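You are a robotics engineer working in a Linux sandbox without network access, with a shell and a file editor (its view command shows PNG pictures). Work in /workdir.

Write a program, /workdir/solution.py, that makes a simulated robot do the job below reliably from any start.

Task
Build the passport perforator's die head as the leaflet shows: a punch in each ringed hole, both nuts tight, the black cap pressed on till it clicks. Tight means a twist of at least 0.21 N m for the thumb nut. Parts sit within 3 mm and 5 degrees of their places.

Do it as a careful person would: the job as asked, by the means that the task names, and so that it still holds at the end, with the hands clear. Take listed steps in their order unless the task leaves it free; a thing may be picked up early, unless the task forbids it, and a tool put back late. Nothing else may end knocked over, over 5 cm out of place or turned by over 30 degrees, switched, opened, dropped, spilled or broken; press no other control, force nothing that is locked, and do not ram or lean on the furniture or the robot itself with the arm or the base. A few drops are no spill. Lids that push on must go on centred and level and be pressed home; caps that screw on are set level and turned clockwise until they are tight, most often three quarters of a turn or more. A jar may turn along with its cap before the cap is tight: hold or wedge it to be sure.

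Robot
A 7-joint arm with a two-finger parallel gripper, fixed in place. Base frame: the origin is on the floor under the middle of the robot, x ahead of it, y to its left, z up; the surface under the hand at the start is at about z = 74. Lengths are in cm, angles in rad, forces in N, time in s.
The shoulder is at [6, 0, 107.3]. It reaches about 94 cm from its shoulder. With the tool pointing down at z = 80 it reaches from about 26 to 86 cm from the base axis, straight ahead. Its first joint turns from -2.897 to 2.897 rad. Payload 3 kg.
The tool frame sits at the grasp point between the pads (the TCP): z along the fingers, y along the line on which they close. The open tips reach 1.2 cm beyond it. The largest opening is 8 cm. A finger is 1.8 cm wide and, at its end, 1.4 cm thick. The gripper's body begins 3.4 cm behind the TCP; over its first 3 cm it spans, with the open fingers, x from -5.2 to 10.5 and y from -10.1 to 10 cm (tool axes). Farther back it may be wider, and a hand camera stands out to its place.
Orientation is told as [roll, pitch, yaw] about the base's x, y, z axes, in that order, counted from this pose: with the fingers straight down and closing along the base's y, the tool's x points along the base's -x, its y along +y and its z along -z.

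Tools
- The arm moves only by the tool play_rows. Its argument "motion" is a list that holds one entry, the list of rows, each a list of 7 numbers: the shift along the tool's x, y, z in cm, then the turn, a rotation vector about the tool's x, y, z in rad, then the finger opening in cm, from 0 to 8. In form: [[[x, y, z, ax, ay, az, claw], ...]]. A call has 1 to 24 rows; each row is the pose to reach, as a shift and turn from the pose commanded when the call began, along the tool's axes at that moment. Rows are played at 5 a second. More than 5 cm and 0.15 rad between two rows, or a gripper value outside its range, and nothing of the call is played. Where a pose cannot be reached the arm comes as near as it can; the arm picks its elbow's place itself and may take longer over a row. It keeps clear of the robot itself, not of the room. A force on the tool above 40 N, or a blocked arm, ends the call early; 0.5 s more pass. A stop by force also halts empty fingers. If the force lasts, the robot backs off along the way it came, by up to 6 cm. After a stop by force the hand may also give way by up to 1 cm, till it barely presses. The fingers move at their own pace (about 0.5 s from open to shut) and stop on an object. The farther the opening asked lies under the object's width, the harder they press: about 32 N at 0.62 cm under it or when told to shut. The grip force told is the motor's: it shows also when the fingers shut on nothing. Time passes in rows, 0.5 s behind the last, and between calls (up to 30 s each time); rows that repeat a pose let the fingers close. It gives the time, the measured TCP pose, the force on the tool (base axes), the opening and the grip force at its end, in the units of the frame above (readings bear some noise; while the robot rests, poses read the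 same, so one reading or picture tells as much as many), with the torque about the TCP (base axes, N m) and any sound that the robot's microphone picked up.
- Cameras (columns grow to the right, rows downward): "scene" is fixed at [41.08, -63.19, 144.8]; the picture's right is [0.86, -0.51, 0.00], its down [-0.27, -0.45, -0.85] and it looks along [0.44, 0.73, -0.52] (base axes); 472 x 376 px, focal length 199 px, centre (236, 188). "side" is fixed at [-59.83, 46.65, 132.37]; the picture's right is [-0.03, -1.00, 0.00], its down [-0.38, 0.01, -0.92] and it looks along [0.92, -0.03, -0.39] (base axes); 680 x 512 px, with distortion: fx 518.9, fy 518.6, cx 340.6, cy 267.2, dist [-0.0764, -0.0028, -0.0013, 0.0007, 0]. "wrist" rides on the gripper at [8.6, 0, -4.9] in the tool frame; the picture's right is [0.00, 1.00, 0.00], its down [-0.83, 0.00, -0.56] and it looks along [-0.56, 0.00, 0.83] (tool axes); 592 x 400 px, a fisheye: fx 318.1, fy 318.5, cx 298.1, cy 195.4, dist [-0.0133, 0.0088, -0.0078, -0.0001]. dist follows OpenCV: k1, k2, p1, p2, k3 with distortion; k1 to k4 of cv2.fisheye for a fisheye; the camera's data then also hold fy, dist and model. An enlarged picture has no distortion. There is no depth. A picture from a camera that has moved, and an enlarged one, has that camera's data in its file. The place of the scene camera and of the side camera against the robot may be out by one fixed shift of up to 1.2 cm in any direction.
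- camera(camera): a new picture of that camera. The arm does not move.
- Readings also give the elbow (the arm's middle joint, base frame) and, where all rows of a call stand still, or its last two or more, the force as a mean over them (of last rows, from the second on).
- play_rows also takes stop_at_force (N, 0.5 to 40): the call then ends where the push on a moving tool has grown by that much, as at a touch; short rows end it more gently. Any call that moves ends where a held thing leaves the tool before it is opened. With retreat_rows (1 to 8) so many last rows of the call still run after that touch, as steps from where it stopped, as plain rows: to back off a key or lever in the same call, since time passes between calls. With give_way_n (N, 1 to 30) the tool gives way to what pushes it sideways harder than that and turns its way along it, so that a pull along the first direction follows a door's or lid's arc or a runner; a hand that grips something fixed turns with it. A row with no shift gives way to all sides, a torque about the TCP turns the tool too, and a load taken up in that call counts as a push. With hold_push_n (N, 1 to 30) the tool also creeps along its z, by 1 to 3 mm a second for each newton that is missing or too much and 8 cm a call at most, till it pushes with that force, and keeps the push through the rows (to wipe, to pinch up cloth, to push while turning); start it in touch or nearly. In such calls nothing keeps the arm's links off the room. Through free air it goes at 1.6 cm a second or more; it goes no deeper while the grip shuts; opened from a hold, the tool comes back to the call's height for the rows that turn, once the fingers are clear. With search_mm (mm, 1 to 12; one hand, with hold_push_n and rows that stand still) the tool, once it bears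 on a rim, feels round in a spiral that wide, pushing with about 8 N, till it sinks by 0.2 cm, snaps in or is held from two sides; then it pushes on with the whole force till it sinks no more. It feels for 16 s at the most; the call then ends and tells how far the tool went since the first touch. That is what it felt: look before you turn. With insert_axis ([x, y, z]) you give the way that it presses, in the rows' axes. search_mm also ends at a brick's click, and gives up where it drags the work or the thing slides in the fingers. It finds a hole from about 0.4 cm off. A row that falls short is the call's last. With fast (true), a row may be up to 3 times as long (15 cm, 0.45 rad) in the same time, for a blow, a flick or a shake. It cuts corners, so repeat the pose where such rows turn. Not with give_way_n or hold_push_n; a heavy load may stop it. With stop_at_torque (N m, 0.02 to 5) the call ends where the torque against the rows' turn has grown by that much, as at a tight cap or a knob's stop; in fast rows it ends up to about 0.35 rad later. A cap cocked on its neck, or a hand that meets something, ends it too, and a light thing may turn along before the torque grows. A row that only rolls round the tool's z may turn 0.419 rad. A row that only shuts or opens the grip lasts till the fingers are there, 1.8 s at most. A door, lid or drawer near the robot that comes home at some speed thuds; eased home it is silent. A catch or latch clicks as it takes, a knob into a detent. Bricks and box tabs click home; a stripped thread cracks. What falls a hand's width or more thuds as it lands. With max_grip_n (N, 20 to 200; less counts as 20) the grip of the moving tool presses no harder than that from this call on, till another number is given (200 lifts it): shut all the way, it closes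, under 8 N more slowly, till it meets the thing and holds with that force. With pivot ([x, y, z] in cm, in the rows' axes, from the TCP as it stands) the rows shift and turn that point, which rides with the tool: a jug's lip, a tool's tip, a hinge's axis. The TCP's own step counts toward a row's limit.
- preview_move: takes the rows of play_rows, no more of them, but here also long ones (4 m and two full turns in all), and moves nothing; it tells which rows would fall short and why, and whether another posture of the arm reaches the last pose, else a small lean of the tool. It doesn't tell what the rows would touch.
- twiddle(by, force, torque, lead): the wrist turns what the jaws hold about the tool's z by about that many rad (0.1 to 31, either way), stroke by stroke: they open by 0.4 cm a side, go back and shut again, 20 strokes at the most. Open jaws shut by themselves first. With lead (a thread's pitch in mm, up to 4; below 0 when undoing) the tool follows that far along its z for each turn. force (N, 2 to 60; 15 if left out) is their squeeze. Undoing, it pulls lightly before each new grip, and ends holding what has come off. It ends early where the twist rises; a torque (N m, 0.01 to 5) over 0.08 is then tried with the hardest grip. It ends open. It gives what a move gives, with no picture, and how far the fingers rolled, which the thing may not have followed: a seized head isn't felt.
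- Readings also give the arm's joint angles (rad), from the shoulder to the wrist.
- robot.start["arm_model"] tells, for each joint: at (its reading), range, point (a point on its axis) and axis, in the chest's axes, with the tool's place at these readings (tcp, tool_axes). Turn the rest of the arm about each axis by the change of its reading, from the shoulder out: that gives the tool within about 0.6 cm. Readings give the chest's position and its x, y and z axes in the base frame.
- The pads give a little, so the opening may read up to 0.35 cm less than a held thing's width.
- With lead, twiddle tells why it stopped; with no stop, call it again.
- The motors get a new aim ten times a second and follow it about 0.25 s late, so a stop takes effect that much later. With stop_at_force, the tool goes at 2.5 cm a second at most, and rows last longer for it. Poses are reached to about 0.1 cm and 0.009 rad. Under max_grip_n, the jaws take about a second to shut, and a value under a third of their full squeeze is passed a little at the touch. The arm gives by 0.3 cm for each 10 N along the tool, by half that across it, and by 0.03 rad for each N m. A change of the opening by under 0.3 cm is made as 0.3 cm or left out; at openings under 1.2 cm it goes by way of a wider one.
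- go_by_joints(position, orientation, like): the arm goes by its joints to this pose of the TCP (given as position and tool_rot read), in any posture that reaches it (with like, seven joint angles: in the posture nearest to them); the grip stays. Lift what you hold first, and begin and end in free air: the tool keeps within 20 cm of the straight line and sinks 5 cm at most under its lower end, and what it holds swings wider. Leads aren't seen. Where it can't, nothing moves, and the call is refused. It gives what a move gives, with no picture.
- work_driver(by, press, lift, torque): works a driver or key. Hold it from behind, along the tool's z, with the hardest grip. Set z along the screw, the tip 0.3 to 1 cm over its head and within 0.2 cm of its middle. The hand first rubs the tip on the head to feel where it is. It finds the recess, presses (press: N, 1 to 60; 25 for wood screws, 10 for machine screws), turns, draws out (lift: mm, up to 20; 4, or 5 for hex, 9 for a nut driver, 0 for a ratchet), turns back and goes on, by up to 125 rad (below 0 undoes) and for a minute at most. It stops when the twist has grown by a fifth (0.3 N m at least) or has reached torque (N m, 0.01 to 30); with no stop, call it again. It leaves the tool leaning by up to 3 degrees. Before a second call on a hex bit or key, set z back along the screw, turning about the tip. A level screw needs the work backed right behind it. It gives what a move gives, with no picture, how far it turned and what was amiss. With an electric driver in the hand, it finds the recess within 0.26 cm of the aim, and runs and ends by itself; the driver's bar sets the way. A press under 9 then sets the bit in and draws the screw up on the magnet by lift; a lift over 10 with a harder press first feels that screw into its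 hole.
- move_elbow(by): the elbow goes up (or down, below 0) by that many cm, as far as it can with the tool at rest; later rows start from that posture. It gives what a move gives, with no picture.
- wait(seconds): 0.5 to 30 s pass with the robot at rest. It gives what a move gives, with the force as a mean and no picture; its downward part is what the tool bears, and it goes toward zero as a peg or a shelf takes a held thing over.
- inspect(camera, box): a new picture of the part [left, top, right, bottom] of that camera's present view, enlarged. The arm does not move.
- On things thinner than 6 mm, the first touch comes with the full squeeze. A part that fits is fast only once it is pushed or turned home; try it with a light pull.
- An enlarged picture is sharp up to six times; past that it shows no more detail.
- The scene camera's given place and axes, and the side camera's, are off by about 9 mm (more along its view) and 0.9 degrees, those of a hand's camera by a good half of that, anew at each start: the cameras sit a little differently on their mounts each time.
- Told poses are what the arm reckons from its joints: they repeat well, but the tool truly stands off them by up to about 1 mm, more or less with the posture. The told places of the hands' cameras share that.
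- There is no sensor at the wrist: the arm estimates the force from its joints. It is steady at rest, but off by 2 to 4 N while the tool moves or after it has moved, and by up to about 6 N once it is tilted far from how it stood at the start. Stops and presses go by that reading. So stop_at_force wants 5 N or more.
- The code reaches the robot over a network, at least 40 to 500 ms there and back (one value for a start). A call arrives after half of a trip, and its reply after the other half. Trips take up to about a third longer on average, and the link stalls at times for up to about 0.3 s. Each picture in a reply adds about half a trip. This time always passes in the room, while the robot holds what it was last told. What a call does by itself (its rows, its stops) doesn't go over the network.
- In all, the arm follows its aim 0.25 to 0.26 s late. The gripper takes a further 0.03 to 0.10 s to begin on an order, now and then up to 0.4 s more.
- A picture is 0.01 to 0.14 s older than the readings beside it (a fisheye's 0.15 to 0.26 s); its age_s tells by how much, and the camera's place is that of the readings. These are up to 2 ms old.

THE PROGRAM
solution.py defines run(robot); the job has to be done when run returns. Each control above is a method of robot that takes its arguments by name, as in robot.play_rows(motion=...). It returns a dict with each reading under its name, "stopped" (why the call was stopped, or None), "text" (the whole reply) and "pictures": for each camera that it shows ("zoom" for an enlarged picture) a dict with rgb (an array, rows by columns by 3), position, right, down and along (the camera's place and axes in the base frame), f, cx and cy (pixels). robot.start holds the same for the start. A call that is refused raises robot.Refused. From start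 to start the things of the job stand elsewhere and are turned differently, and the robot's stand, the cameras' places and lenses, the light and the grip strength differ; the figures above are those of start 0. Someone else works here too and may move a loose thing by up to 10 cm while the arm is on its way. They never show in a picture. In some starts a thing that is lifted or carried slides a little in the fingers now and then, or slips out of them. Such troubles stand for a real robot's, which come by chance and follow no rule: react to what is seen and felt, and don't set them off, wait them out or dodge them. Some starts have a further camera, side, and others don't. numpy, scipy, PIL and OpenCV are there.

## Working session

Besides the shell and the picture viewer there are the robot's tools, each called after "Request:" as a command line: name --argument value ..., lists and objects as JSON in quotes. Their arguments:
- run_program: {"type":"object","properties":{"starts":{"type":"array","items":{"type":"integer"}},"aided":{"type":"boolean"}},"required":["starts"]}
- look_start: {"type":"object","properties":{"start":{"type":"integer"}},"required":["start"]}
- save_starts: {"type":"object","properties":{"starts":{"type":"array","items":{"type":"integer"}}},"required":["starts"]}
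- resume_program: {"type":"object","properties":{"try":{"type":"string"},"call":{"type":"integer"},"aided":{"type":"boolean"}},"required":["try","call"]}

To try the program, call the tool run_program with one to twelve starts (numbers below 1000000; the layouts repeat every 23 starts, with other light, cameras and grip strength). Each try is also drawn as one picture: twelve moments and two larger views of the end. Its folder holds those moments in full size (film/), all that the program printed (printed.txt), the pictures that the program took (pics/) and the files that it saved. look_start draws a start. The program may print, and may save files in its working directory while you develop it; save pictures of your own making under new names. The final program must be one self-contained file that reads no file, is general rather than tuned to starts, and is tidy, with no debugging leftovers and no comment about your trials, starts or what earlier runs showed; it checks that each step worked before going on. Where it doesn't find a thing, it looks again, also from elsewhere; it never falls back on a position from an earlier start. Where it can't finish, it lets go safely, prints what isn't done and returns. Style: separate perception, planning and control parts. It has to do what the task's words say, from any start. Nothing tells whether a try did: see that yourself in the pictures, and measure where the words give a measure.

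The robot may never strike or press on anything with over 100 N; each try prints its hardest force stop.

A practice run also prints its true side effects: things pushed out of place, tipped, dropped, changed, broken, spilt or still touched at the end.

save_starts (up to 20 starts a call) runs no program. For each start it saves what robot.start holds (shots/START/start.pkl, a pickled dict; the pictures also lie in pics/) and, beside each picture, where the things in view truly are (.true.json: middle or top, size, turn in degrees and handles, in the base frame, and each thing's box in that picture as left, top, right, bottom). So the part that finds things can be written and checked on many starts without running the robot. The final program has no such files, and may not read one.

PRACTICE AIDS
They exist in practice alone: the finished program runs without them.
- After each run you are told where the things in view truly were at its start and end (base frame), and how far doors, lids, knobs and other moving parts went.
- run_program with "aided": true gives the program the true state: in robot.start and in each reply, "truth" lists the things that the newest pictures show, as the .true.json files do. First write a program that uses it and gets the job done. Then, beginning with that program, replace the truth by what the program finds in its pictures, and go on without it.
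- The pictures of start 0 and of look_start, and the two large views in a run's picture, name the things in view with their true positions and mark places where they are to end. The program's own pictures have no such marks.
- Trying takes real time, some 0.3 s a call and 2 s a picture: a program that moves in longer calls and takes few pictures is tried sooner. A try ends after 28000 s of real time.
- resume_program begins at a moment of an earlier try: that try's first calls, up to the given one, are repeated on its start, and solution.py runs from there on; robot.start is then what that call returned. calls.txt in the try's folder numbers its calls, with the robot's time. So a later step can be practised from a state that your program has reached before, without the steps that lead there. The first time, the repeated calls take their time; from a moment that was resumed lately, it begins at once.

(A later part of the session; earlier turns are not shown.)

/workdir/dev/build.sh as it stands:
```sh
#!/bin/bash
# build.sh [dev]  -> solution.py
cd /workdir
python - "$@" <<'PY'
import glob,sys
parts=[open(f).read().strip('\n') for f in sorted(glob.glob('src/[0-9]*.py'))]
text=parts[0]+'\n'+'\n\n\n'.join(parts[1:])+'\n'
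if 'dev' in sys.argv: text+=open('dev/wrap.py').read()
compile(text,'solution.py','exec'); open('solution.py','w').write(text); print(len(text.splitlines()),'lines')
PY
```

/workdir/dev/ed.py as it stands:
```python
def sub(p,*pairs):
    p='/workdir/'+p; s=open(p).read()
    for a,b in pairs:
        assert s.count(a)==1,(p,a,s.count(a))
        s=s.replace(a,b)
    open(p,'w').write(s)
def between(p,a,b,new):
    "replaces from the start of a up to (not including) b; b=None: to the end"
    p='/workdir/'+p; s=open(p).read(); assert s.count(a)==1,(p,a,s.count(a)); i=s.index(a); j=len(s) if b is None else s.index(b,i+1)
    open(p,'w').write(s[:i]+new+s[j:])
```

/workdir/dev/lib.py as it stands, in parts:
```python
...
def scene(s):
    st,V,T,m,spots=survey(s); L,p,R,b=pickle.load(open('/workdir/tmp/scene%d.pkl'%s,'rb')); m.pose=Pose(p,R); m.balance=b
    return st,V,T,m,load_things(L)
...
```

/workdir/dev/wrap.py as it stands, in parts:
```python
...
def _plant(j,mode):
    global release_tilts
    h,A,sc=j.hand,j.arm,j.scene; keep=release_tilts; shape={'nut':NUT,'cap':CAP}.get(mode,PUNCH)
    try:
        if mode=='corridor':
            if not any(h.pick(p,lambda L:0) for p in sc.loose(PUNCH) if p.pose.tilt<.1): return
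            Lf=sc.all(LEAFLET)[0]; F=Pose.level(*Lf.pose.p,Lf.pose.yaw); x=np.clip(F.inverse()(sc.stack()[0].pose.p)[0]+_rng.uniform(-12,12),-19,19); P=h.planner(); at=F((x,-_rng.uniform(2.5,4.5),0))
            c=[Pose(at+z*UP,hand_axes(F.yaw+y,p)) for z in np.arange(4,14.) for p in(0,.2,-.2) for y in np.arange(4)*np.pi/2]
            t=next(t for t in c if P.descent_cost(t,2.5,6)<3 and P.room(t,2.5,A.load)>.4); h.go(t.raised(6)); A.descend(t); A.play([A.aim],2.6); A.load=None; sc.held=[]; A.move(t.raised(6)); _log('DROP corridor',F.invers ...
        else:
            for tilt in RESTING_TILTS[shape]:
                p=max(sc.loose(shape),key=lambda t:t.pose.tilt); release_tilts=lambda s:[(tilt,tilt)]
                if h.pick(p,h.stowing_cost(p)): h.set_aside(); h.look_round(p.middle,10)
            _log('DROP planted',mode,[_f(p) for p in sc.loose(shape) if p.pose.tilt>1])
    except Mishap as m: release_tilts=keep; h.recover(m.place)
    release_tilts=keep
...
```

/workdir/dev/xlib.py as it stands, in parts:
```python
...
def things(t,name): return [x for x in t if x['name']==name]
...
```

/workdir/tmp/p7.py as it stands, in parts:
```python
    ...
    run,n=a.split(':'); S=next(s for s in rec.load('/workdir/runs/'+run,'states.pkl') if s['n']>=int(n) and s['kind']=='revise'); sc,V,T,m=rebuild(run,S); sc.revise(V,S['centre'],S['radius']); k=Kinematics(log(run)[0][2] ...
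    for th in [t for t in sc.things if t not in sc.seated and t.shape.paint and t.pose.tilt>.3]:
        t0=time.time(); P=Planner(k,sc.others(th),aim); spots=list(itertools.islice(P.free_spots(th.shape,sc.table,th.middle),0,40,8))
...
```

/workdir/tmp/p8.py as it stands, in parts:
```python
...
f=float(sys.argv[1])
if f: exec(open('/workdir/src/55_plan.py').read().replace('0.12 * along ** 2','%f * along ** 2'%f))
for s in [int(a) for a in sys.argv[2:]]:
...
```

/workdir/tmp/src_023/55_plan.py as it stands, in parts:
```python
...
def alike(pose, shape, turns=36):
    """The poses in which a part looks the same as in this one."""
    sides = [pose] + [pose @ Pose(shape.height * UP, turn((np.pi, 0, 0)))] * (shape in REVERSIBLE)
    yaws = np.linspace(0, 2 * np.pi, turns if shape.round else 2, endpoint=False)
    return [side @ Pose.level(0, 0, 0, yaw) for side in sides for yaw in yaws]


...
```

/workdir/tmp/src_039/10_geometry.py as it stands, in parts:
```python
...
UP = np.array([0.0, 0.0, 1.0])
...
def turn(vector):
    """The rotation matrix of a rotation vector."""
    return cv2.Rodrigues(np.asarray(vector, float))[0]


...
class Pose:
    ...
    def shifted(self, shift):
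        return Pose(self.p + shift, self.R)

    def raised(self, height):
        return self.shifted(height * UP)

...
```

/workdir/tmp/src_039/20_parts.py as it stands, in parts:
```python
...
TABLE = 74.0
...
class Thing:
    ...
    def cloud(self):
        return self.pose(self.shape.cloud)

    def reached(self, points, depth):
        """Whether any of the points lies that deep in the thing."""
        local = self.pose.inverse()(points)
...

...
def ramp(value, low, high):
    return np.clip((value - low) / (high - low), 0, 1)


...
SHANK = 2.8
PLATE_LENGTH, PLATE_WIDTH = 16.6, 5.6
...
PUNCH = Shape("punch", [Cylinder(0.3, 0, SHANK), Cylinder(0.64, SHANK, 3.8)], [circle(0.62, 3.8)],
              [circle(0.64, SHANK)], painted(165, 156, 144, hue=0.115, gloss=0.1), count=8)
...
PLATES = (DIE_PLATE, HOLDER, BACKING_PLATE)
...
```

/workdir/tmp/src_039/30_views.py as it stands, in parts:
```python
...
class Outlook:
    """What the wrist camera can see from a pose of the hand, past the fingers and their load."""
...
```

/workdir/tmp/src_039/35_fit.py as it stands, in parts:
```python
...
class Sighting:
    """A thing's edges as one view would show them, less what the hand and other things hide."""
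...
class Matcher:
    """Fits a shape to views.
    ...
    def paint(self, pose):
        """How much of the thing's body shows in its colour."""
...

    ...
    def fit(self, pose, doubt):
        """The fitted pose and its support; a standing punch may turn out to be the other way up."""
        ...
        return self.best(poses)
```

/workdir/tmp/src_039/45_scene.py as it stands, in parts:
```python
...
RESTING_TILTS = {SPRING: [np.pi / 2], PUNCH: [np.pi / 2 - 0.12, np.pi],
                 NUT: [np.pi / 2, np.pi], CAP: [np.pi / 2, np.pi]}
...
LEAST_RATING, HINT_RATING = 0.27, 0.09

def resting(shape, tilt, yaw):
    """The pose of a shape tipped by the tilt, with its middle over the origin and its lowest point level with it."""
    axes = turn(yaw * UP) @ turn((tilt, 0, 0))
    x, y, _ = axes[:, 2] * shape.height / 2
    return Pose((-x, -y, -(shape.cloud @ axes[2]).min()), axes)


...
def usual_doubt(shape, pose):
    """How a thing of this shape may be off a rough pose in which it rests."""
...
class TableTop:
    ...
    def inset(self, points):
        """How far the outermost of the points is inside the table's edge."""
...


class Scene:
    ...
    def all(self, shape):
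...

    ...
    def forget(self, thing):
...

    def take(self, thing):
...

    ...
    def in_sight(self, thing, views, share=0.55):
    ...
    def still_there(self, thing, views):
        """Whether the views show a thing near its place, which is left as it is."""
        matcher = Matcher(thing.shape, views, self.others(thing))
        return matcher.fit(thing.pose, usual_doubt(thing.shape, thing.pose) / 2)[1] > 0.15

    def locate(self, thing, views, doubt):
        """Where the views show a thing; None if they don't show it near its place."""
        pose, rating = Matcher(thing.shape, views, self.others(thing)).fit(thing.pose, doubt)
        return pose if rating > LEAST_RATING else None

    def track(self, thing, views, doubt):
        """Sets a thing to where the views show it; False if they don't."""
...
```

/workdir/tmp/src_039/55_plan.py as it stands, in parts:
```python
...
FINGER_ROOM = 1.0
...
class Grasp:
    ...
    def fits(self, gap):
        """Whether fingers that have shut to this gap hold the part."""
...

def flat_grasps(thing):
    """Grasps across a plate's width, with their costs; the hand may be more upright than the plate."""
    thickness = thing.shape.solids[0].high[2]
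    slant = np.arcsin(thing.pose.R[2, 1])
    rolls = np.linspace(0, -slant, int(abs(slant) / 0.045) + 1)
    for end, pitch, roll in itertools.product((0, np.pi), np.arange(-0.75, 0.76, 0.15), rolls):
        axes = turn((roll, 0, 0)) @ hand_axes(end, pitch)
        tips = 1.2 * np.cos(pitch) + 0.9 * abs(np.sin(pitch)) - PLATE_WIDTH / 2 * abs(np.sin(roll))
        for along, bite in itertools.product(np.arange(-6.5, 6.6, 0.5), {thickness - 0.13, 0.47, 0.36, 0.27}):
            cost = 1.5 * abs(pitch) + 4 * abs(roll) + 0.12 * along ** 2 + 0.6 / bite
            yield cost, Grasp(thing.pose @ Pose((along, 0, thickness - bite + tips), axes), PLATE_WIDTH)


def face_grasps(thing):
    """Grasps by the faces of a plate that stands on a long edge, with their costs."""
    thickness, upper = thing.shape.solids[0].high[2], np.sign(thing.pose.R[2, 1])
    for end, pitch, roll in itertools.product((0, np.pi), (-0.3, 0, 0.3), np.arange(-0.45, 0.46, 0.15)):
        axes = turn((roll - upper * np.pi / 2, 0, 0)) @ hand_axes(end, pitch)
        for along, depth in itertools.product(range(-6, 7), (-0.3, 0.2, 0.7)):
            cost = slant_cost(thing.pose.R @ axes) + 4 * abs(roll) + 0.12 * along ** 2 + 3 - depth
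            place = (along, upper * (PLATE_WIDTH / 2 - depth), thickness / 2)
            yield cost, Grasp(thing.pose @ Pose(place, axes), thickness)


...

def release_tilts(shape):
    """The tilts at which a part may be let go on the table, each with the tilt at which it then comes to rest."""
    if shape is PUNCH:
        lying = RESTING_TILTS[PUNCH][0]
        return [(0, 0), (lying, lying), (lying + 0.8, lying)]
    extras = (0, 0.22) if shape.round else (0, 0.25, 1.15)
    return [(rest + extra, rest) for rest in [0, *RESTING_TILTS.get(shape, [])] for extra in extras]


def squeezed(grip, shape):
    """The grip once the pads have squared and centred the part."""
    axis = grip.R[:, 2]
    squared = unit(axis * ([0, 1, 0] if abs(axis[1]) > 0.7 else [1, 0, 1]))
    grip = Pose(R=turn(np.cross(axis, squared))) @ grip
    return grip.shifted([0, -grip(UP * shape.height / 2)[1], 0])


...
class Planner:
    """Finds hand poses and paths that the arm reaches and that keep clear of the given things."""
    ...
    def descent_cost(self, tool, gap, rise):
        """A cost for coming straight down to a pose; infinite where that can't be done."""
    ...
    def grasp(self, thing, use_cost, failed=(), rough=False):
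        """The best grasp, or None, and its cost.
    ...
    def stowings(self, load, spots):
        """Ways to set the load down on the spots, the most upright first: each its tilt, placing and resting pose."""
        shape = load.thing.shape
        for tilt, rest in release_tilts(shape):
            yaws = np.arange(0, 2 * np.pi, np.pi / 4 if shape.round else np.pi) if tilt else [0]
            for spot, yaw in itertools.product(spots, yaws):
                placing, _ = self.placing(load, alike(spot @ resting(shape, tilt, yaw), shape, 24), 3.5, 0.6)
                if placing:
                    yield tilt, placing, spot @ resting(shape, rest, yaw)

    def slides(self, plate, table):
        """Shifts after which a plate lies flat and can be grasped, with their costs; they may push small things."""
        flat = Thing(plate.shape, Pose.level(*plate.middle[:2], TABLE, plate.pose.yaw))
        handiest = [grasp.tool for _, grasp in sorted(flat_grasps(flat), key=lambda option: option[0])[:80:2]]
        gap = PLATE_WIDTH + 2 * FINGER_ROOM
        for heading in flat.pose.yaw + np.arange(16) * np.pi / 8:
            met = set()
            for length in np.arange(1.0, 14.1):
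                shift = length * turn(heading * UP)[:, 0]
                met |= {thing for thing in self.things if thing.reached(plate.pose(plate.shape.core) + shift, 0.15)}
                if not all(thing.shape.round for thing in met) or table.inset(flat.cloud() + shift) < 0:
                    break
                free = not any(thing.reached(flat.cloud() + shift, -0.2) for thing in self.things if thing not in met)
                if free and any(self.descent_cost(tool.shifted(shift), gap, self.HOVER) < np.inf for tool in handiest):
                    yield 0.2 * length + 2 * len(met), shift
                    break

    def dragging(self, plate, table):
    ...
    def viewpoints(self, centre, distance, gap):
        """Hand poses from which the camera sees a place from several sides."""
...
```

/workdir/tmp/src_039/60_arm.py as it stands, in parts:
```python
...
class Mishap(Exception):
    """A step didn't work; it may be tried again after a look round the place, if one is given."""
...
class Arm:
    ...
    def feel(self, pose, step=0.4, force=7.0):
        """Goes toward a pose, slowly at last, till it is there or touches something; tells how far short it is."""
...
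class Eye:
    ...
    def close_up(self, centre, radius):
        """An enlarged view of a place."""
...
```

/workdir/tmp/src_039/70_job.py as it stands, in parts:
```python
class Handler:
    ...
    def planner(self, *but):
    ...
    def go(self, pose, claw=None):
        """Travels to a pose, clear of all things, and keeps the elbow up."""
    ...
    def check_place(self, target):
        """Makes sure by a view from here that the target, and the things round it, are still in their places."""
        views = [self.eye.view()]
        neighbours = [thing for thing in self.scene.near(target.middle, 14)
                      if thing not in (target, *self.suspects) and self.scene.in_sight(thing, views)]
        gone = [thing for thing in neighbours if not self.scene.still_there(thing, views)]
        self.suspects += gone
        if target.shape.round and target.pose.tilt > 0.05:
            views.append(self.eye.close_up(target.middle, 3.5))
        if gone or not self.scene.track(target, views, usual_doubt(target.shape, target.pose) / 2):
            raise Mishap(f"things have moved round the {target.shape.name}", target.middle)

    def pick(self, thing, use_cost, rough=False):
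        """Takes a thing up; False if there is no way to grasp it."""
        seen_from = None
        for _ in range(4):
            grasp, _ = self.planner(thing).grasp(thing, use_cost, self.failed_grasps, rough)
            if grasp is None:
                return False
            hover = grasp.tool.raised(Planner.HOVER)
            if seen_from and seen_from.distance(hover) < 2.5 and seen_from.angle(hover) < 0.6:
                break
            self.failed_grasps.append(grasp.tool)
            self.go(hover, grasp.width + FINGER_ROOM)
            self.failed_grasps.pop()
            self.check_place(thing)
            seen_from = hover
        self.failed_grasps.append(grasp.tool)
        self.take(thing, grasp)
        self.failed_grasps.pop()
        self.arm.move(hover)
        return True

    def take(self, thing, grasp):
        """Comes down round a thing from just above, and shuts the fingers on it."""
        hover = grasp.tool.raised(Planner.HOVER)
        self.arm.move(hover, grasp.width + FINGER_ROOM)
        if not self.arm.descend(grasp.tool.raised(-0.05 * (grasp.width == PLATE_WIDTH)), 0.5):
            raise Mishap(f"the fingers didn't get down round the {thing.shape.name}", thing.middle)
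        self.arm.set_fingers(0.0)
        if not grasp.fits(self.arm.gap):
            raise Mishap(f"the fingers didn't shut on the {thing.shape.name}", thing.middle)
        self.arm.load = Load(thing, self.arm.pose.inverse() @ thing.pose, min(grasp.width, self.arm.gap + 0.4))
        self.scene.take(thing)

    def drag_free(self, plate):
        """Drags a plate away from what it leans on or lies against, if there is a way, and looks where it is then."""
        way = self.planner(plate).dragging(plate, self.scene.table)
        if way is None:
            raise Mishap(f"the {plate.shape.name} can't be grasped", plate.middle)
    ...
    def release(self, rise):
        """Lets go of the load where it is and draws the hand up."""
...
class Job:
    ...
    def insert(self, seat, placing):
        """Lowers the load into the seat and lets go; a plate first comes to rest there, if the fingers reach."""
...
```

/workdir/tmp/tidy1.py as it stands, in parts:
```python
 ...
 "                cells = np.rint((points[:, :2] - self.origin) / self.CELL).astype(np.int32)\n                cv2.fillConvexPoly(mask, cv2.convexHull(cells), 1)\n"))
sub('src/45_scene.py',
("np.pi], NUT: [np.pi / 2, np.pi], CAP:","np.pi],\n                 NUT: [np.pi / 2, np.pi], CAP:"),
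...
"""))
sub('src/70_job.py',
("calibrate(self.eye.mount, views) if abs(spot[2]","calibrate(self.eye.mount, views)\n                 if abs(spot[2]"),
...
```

View /workdir/tmp/a.png

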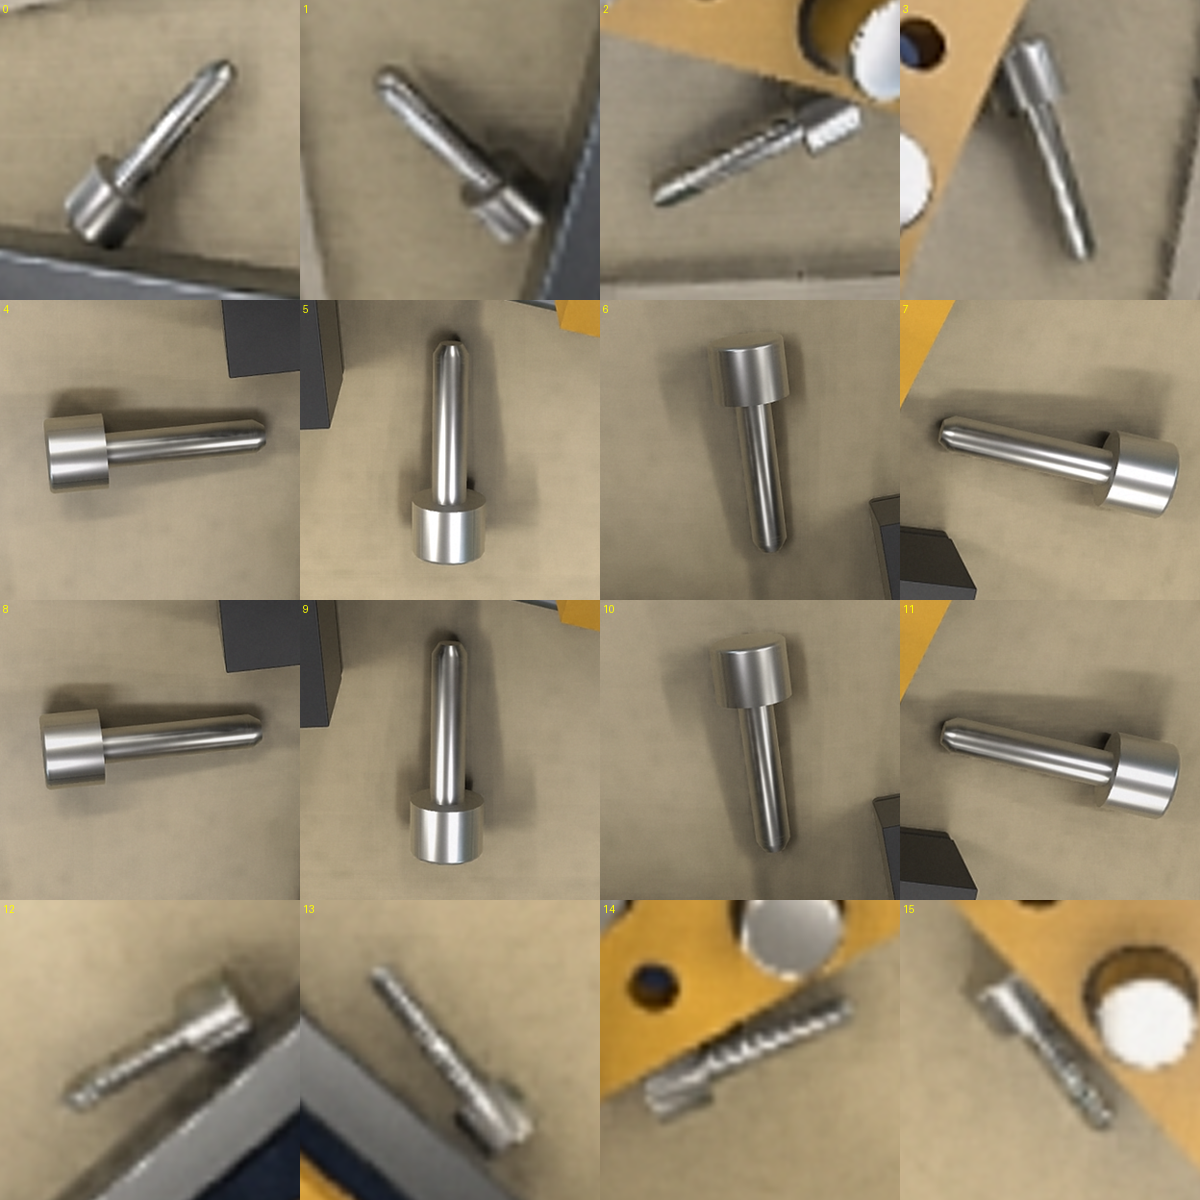

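```bash
cd /workdir && export OMP_NUM_THREADS=1 OPENBLAS_NUM_THREADS=1; python - <<'E'
import sys; sys.path.insert(0,'dev')
from ed import *
sub('src/45_scene.py',
('''def resting(shape, tilt, yaw):
    """The pose of a shape tipped by the tilt, with its middle over the origin and its lowest point level with it."""
    axes = turn(yaw * UP) @ turn((tilt, 0, 0))
''','''def resting(shape, tilt, yaw, lean=0.0):
    """A shape's pose, tipped about its x and y, with its middle over the origin and its lowest point level with it."""
    axes = turn(yaw * UP) @ turn((tilt, lean, 0))
'''),
('''        pose, rating = Matcher(thing.shape, views, self.others(thing)).fit(thing.pose, doubt)
        return pose if rating > LEAST_RATING else None
''','''        matcher = Matcher(thing.shape, views, self.others(thing))
        pose, rating = matcher.fit(thing.pose, doubt)
        if thing.shape is PUNCH and abs(pose.R[2, 2]) < 0.7:
            rating *= 1 + ramp(matcher.paint(pose), 0.3, 0.6)  # Its outline mirrors what it lies on, and is faint.
        return pose if rating > LEAST_RATING else None
'''))
sub('src/55_plan.py',
('''def flat_grasps(thing):''','''def imbalance(along):
    """A cost for holding a plate off its middle, where its weight may turn it in the fingers."""
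    return 0.12 * along ** 2 + 1.5 * max(0, abs(along) - 1.5)


def flat_grasps(thing):'''),
("4 * abs(roll) + 0.12 * along ** 2 + 0.6 / bite","4 * abs(roll) + imbalance(along) + 0.6 / bite"),
("4 * abs(roll) + 0.12 * along ** 2 + 3 - depth","4 * abs(roll) + imbalance(along) + 3 - depth"),
('''        for tilt, rest in release_tilts(shape):
            yaws = np.arange(0, 2 * np.pi, np.pi / 4 if shape.round else np.pi) if tilt else [0]
            for spot, yaw in itertools.product(spots, yaws):
                placing, _ = self.placing(load, alike(spot @ resting(shape, tilt, yaw), shape, 24), 3.5, 0.6)
                if placing:
                    yield tilt, placing, spot @ resting(shape, rest, yaw)
''','''        for tilt, lean, rest in release_tilts(shape):
            yaws = np.arange(0, 2 * np.pi, np.pi / 4 if shape.round else np.pi) if tilt + lean else [0]
            for spot, yaw in itertools.product(spots, yaws):
                placing, _ = self.placing(load, alike(spot @ resting(shape, tilt, yaw, lean), shape, 24), 3.5, 0.6)
                if placing:
                    yield tilt + lean, placing, spot @ resting(shape, rest, yaw)
'''),
('''can be grasped, with their costs; they may push small things."""''','''can be grasped, with their costs; they may push loose parts."""'''),
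('''        gap = PLATE_WIDTH + 2 * FINGER_ROOM
        for heading''','''        gap = PLATE_WIDTH + 2 * FINGER_ROOM
        loose = {thing for thing in self.things
                 if thing.shape.round or (thing.shape in PLATES and thing.pose.p[2] < TABLE + 1.6)}
        for heading'''),
('''                if not all(thing.shape.round for thing in met) or table.inset(flat.cloud() + shift) < 0:
                    break
                free = not any(thing.reached(flat.cloud() + shift, -0.2) for thing in self.things if thing not in met)
                if free and any(self.descent_cost(tool.shifted(shift), gap, self.HOVER) < np.inf for tool in handiest):
                    yield 0.2 * length + 2 * len(met), shift
                    break
''','''                if met - loose or table.inset(flat.cloud() + shift) < 0:
                    break
                standing = [thing for thing in self.things if thing not in met]
                if any(thing.reached(flat.cloud() + shift, -0.2) for thing in standing):
                    continue
                after = Planner(self.kinematics, standing, self.start)
                if any(after.descent_cost(tool.shifted(shift), gap, self.HOVER) < np.inf for tool in handiest):
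                    yield 0.2 * length + 2 * len(met), shift
                    break
'''))
between('src/55_plan.py','def release_tilts(shape):','def squeezed','''def release_tilts(shape):
    """How a part may be tipped about its x and y when it is let go on the table, and its tilt at rest then."""
    if shape in PLATES:
        return [(0, 0, 0), (0.25, 0, 0), (0, 0.45, 0), (0, 0.9, 0), (1.15, 0, 0)]
    if shape is PUNCH:
        lying = RESTING_TILTS[PUNCH][0]
        return [(0, 0, 0), (lying, 0, lying), (lying + 0.8, 0, lying)]
    return [(rest + extra, 0, rest) for rest in [0, *RESTING_TILTS[shape]] for extra in (0, 0.22)]


''')
between('src/70_job.py','''        if target.shape.round and target.pose.tilt > 0.05:''','    def pick(self','''        if target.shape.round and not self.scene.in_sight(target, views, 0.4):
            views += self.side_views(target)
        elif target.shape.round and target.pose.tilt > 0.05:
            views.append(self.eye.close_up(target.middle, 3.5))
        if not self.scene.track(target, views, usual_doubt(target.shape, target.pose) / 2):
            self.scene.forget(target)
            raise Mishap(f"the {target.shape.name} isn't in its place", target.middle)
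        if gone:
            raise Mishap(f"things have moved round the {target.shape.name}", target.middle)

    def side_views(self, thing):
        """Close views of a thing that is hidden from here, from where it shows; the hand then comes back."""
        here, others, views = self.arm.aim, self.scene.others(thing), []
        for pose in self.planner().viewpoints(thing.middle, 22, self.arm.gap):
            if Sighting(Outlook(pose, self.arm.gap, self.eye.mount), thing.shape, thing.pose, others).share > 0.4:
                self.go(pose)
                views.append(self.eye.close_up(thing.middle, 3.5))
        self.go(here)
        return views

''')
sub('src/70_job.py',
('''        """Comes down round a thing from just above, and shuts the fingers on it."""''','''        """Comes down round a thing from just above, shuts the fingers on it and draws it gently free."""'''),
('''        if not grasp.fits(self.arm.gap):
            raise''','''        if not grasp.fits(self.arm.gap):
            self.scene.forget(thing)
            raise'''),
('''        self.scene.take(thing)

''','''        self.scene.take(thing)
        if self.arm.feel(grasp.tool.raised(SHANK), 0.5, 20) > 1.0:
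            self.release(Planner.HOVER)
            raise Mishap(f"the {thing.shape.name} is stuck", thing.middle)

'''))
E
sed -i 's/release_tilts=lambda s:\[(tilt,tilt)\]/release_tilts=lambda s:[(tilt,0,tilt)]/' dev/wrap.py
sed -i 's/t.pose.tilt>.3\]/t.pose.tilt>(.3 if t.shape.round else .1)]/' tmp/p7.py
python tmp/p7.py 039_start3:56 039_start6:277 039_start12:343; python tmp/p8.py 0 $(seq 0 22) | sed 's/w5.6 //g; s/room//g'
```

```text
039_start3:56 die plate [0.4 7.  1. ] [-0.  -0.2  1. ] -> drag [0.363 6.993 2.82 ] [1.12 0.   0.  ] shift [-1.151  2.77  -0.002] 3s
039_start6:277 backing plate [29.5  0.9  1.6] [-0.1 -0.2  1. ] -> w5.6 rough0 c2.6 yaw2.45 p0.40 part in tool [ 1.1 -0.   1.3] 1s
039_start6:277 punch [ 1.8 -4.9  0.6] [-1.   0.2  0.1] -> w3.9 rough1 c14.6 yaw-1.59 p0.20 part in tool [0.3 0.  1. ] 4s
039_start12:343 backing plate [45.4  2.6  1.5] [ 0.3 -0.   1. ] -> w1.6 rough0 c7.1 yaw2.81 p0.38 part in tool [-0.8  0.   1.5] 4s
039_start12:343 punch [-8.6 -7.2  0.6] [ 0.1 -1.   0.1] -> w1.3 rough0 c8.4 yaw-1.45 p0.01 part in tool [ 1.4 -0.   1.2] 1s
039_start12:343 punch [ 3.6 -5.9  0.6] [0.7 0.7 0.1] -> w3.1 rough1 c16.1 yaw-1.51 p0.00 part in tool [ 0.  -0.3  1. ] 3s
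 0  9s | die off 1.0 p 0.00 c 2.4 d0.3 0.80/0.46 | pun off 0.5 p-0.00 c 1.0 d0.0 0.56/0.80 | bac w1.6 off 0.0 p 0.39 c 7.0 d0.0 0.80/0.80
 1 11s | die off 0.0 p 0.00 c 4.9 d1.5 0.80/0.47 | pun off 0.0 p 0.00 c 3.6 d0.0 0.17/0.80 | bac off 0.0 p 0.00 c 2.5 d0.0 0.26/0.80
 2  7s | die off 1.4 p-0.15 c 3.3 d0.4 0.26/0.58 | pun off 0.0 p 0.00 c 0.8 d0.0 0.80/0.80 | bac off 0.0 p 0.00 c 1.4 d0.0 0.80/0.80
 3  6s | die off 1.5 p 0.00 c 2.0 d0.4 0.80/0.58 | pun off 1.2 p-0.30 c 2.9 d0.0 0.31/0.80 | bac w1.6 off 0.0 p 0.13 c 5.7 d0.0 0.80/0.80
 4  1s | die off 1.0 p 0.00 c 2.4 d0.3 0.80/0.46 | pun off 0.5 p 0.00 c 0.9 d0.0 0.80/0.80 | bac off 0.0 p 0.00 c 1.5 d0.0 0.80/0.80
 5  3s | die off 1.0 p 0.00 c 2.0 d0.3 0.80/0.43 | pun off 1.2 p 0.30 c 3.5 d0.0 0.80/0.59 | bac w1.6 off 0.0 p 0.00 c 5.5 d0.0 0.80/0.80
 6  6s | die off 1.5 p-0.00 c 6.1 d1.5 0.49/0.26 | pun off 0.0 p 0.00 c 1.7 d0.0 0.52/0.80 | bac off 1.1 p 0.45 c 3.9 d0.0 0.48/0.80
 7  3s | die off 1.5 p 0.00 c 2.1 d0.4 0.80/0.58 | pun off 0.5 p 0.00 c 1.8 d0.0 0.61/0.80 | bac off 1.0 p 0.00 c 1.9 d0.0 0.65/0.80
 8  7s | NOGRASP | pun off 0.0 p 0.00 c 0.9 d0.0 0.80/0.80 | bac off 1.5 p 0.00 c 1.9 d0.0 0.76/0.80
 9  5s | NOGRASP | pun off 1.0 p 0.00 c 1.1 d0.0 0.68/0.80 | bac w1.6 off 0.0 p 0.00 c 4.9 d0.0 0.80/0.80
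10  3s | die off 1.5 p 0.00 c 4.1 d0.1 0.17/0.48 | pun off 0.0 p 0.00 c 0.8 d0.0 0.80/0.80 | bac w1.6 off 0.0 p 0.13 c 5.8 d0.0 0.80/0.80
11  2s | die off 1.0 p 0.00 c 2.0 d0.3 0.80/0.43 | pun off 0.5 p 0.00 c 1.5 d0.0 0.80/0.80 | bac off 0.5 p-0.00 c 2.6 d0.0 0.22/0.80
12 16s | die off 1.4 p-0.15 c 3.4 d0.4 0.28/0.58 | pun off 0.0 p 0.00 c 0.9 d0.0 0.80/0.80 | bac w1.6 off 0.1 p 0.65 c 8.8 d0.0 0.80/0.80
13 11s | die off 1.0 p 0.00 c 3.4 d0.6 0.62/0.55 | pun off 2.0 p 0.00 c 2.3 d0.0 0.48/0.80 | bac off 0.3 p-0.30 c 3.8 d0.0 0.60/0.80
14  8s | die off 1.5 p-0.00 c 3.0 d0.3 0.26/0.54 | pun off 0.0 p 0.00 c 1.4 d0.0 0.80/0.80 | bac w1.6 off 0.3 p 0.52 c 9.1 d0.0 0.56/0.80
15  1s | die off 1.0 p 0.00 c 2.0 d0.3 0.80/0.43 | pun off 0.0 p 0.00 c 1.4 d0.0 0.80/0.80 | bac off 0.0 p 0.00 c 1.4 d0.0 0.80/0.80
16  2s | die off 1.0 p 0.00 c 2.0 d0.3 0.80/0.43 | pun off 0.5 p 0.00 c 1.4 d0.0 0.80/0.80 | bac off 0.9 p 0.15 c 2.3 d0.0 0.44/0.80
17  4s | die off 1.0 p-0.00 c 2.8 d0.3 0.31/0.46 | pun off 0.0 p 0.00 c 1.4 d0.0 0.80/0.80 | bac off 0.0 p 0.00 c 1.8 d0.0 0.80/0.80
18  2s | die off 1.5 p 0.00 c 2.2 d0.4 0.80/0.52 | pun off 0.0 p 0.00 c 0.9 d0.0 0.80/0.80 | bac off 0.2 p 0.30 c 3.7 d0.0 0.40/0.80
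19 10s | die off 1.0 p-0.00 c 2.2 d0.3 0.80/0.46 | pun off 0.0 p 0.00 c 0.8 d0.0 0.80/0.80 | bac w1.6 off 0.0 p 0.39 c 7.8 d0.0 0.80/0.80
20  1s | die off 1.5 p 0.00 c 3.0 d0.4 0.23/0.58 | pun off 0.0 p 0.00 c 0.8 d0.0 0.80/0.80 | bac w1.6 off 0.0 p 0.00 c 4.9 d0.0 0.80/0.80
21  3s | die off 0.5 p 0.00 c 7.0 d1.5 0.26/0.48 | pun off 0.0 p 0.00 c 0.9 d0.0 0.80/0.80 | bac off 0.0 p 0.00 c 2.0 d0.0 0.51/0.80
22  7s | die off 0.5 p-0.00 c 5.0 d1.3 0.80/0.56 | pun off 0.0 p 0.00 c 0.9 d0.0 0.80/0.80 | bac off 1.0 p 0.00 c 2.3 d0.0 0.51/0.80
```

```bash
cd /workdir && cat > dev/cfg.json <<'E'
{"12": {"plant": {"7": "corridor", "9": "corridor"}, "stop": 13}, "17": {"plant": {"7": "corridor", "9": "corridor"}, "stop": 13},
 "100": {"drop":{"die plate":0.8,"punch holder":0.8,"backing plate":0.8,"spring":0.3},"most":4,"stop":14},
 "101": {"drop":{"die plate":0.8,"punch holder":0.8,"backing plate":0.8,"spring":0.3},"most":4,"stop":14},
 "102": {"drop":{"die plate":0.8,"punch holder":0.8,"backing plate":0.8,"spring":0.3},"most":4,"stop":14},
 "103": {"drop":{"punch":0.3,"thumb nut":0.7,"cap":0.8},"most":5},
 "104": {"drop":{"punch":0.3,"thumb nut":0.7,"cap":0.8},"most":5}}
E
dev/build.sh dev; df -h /workdir | tail -1; du -sh runs
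```

```text
2550 lines
/dev/vda        252G  5.0G   77G   7% /
3.5G	runs
```

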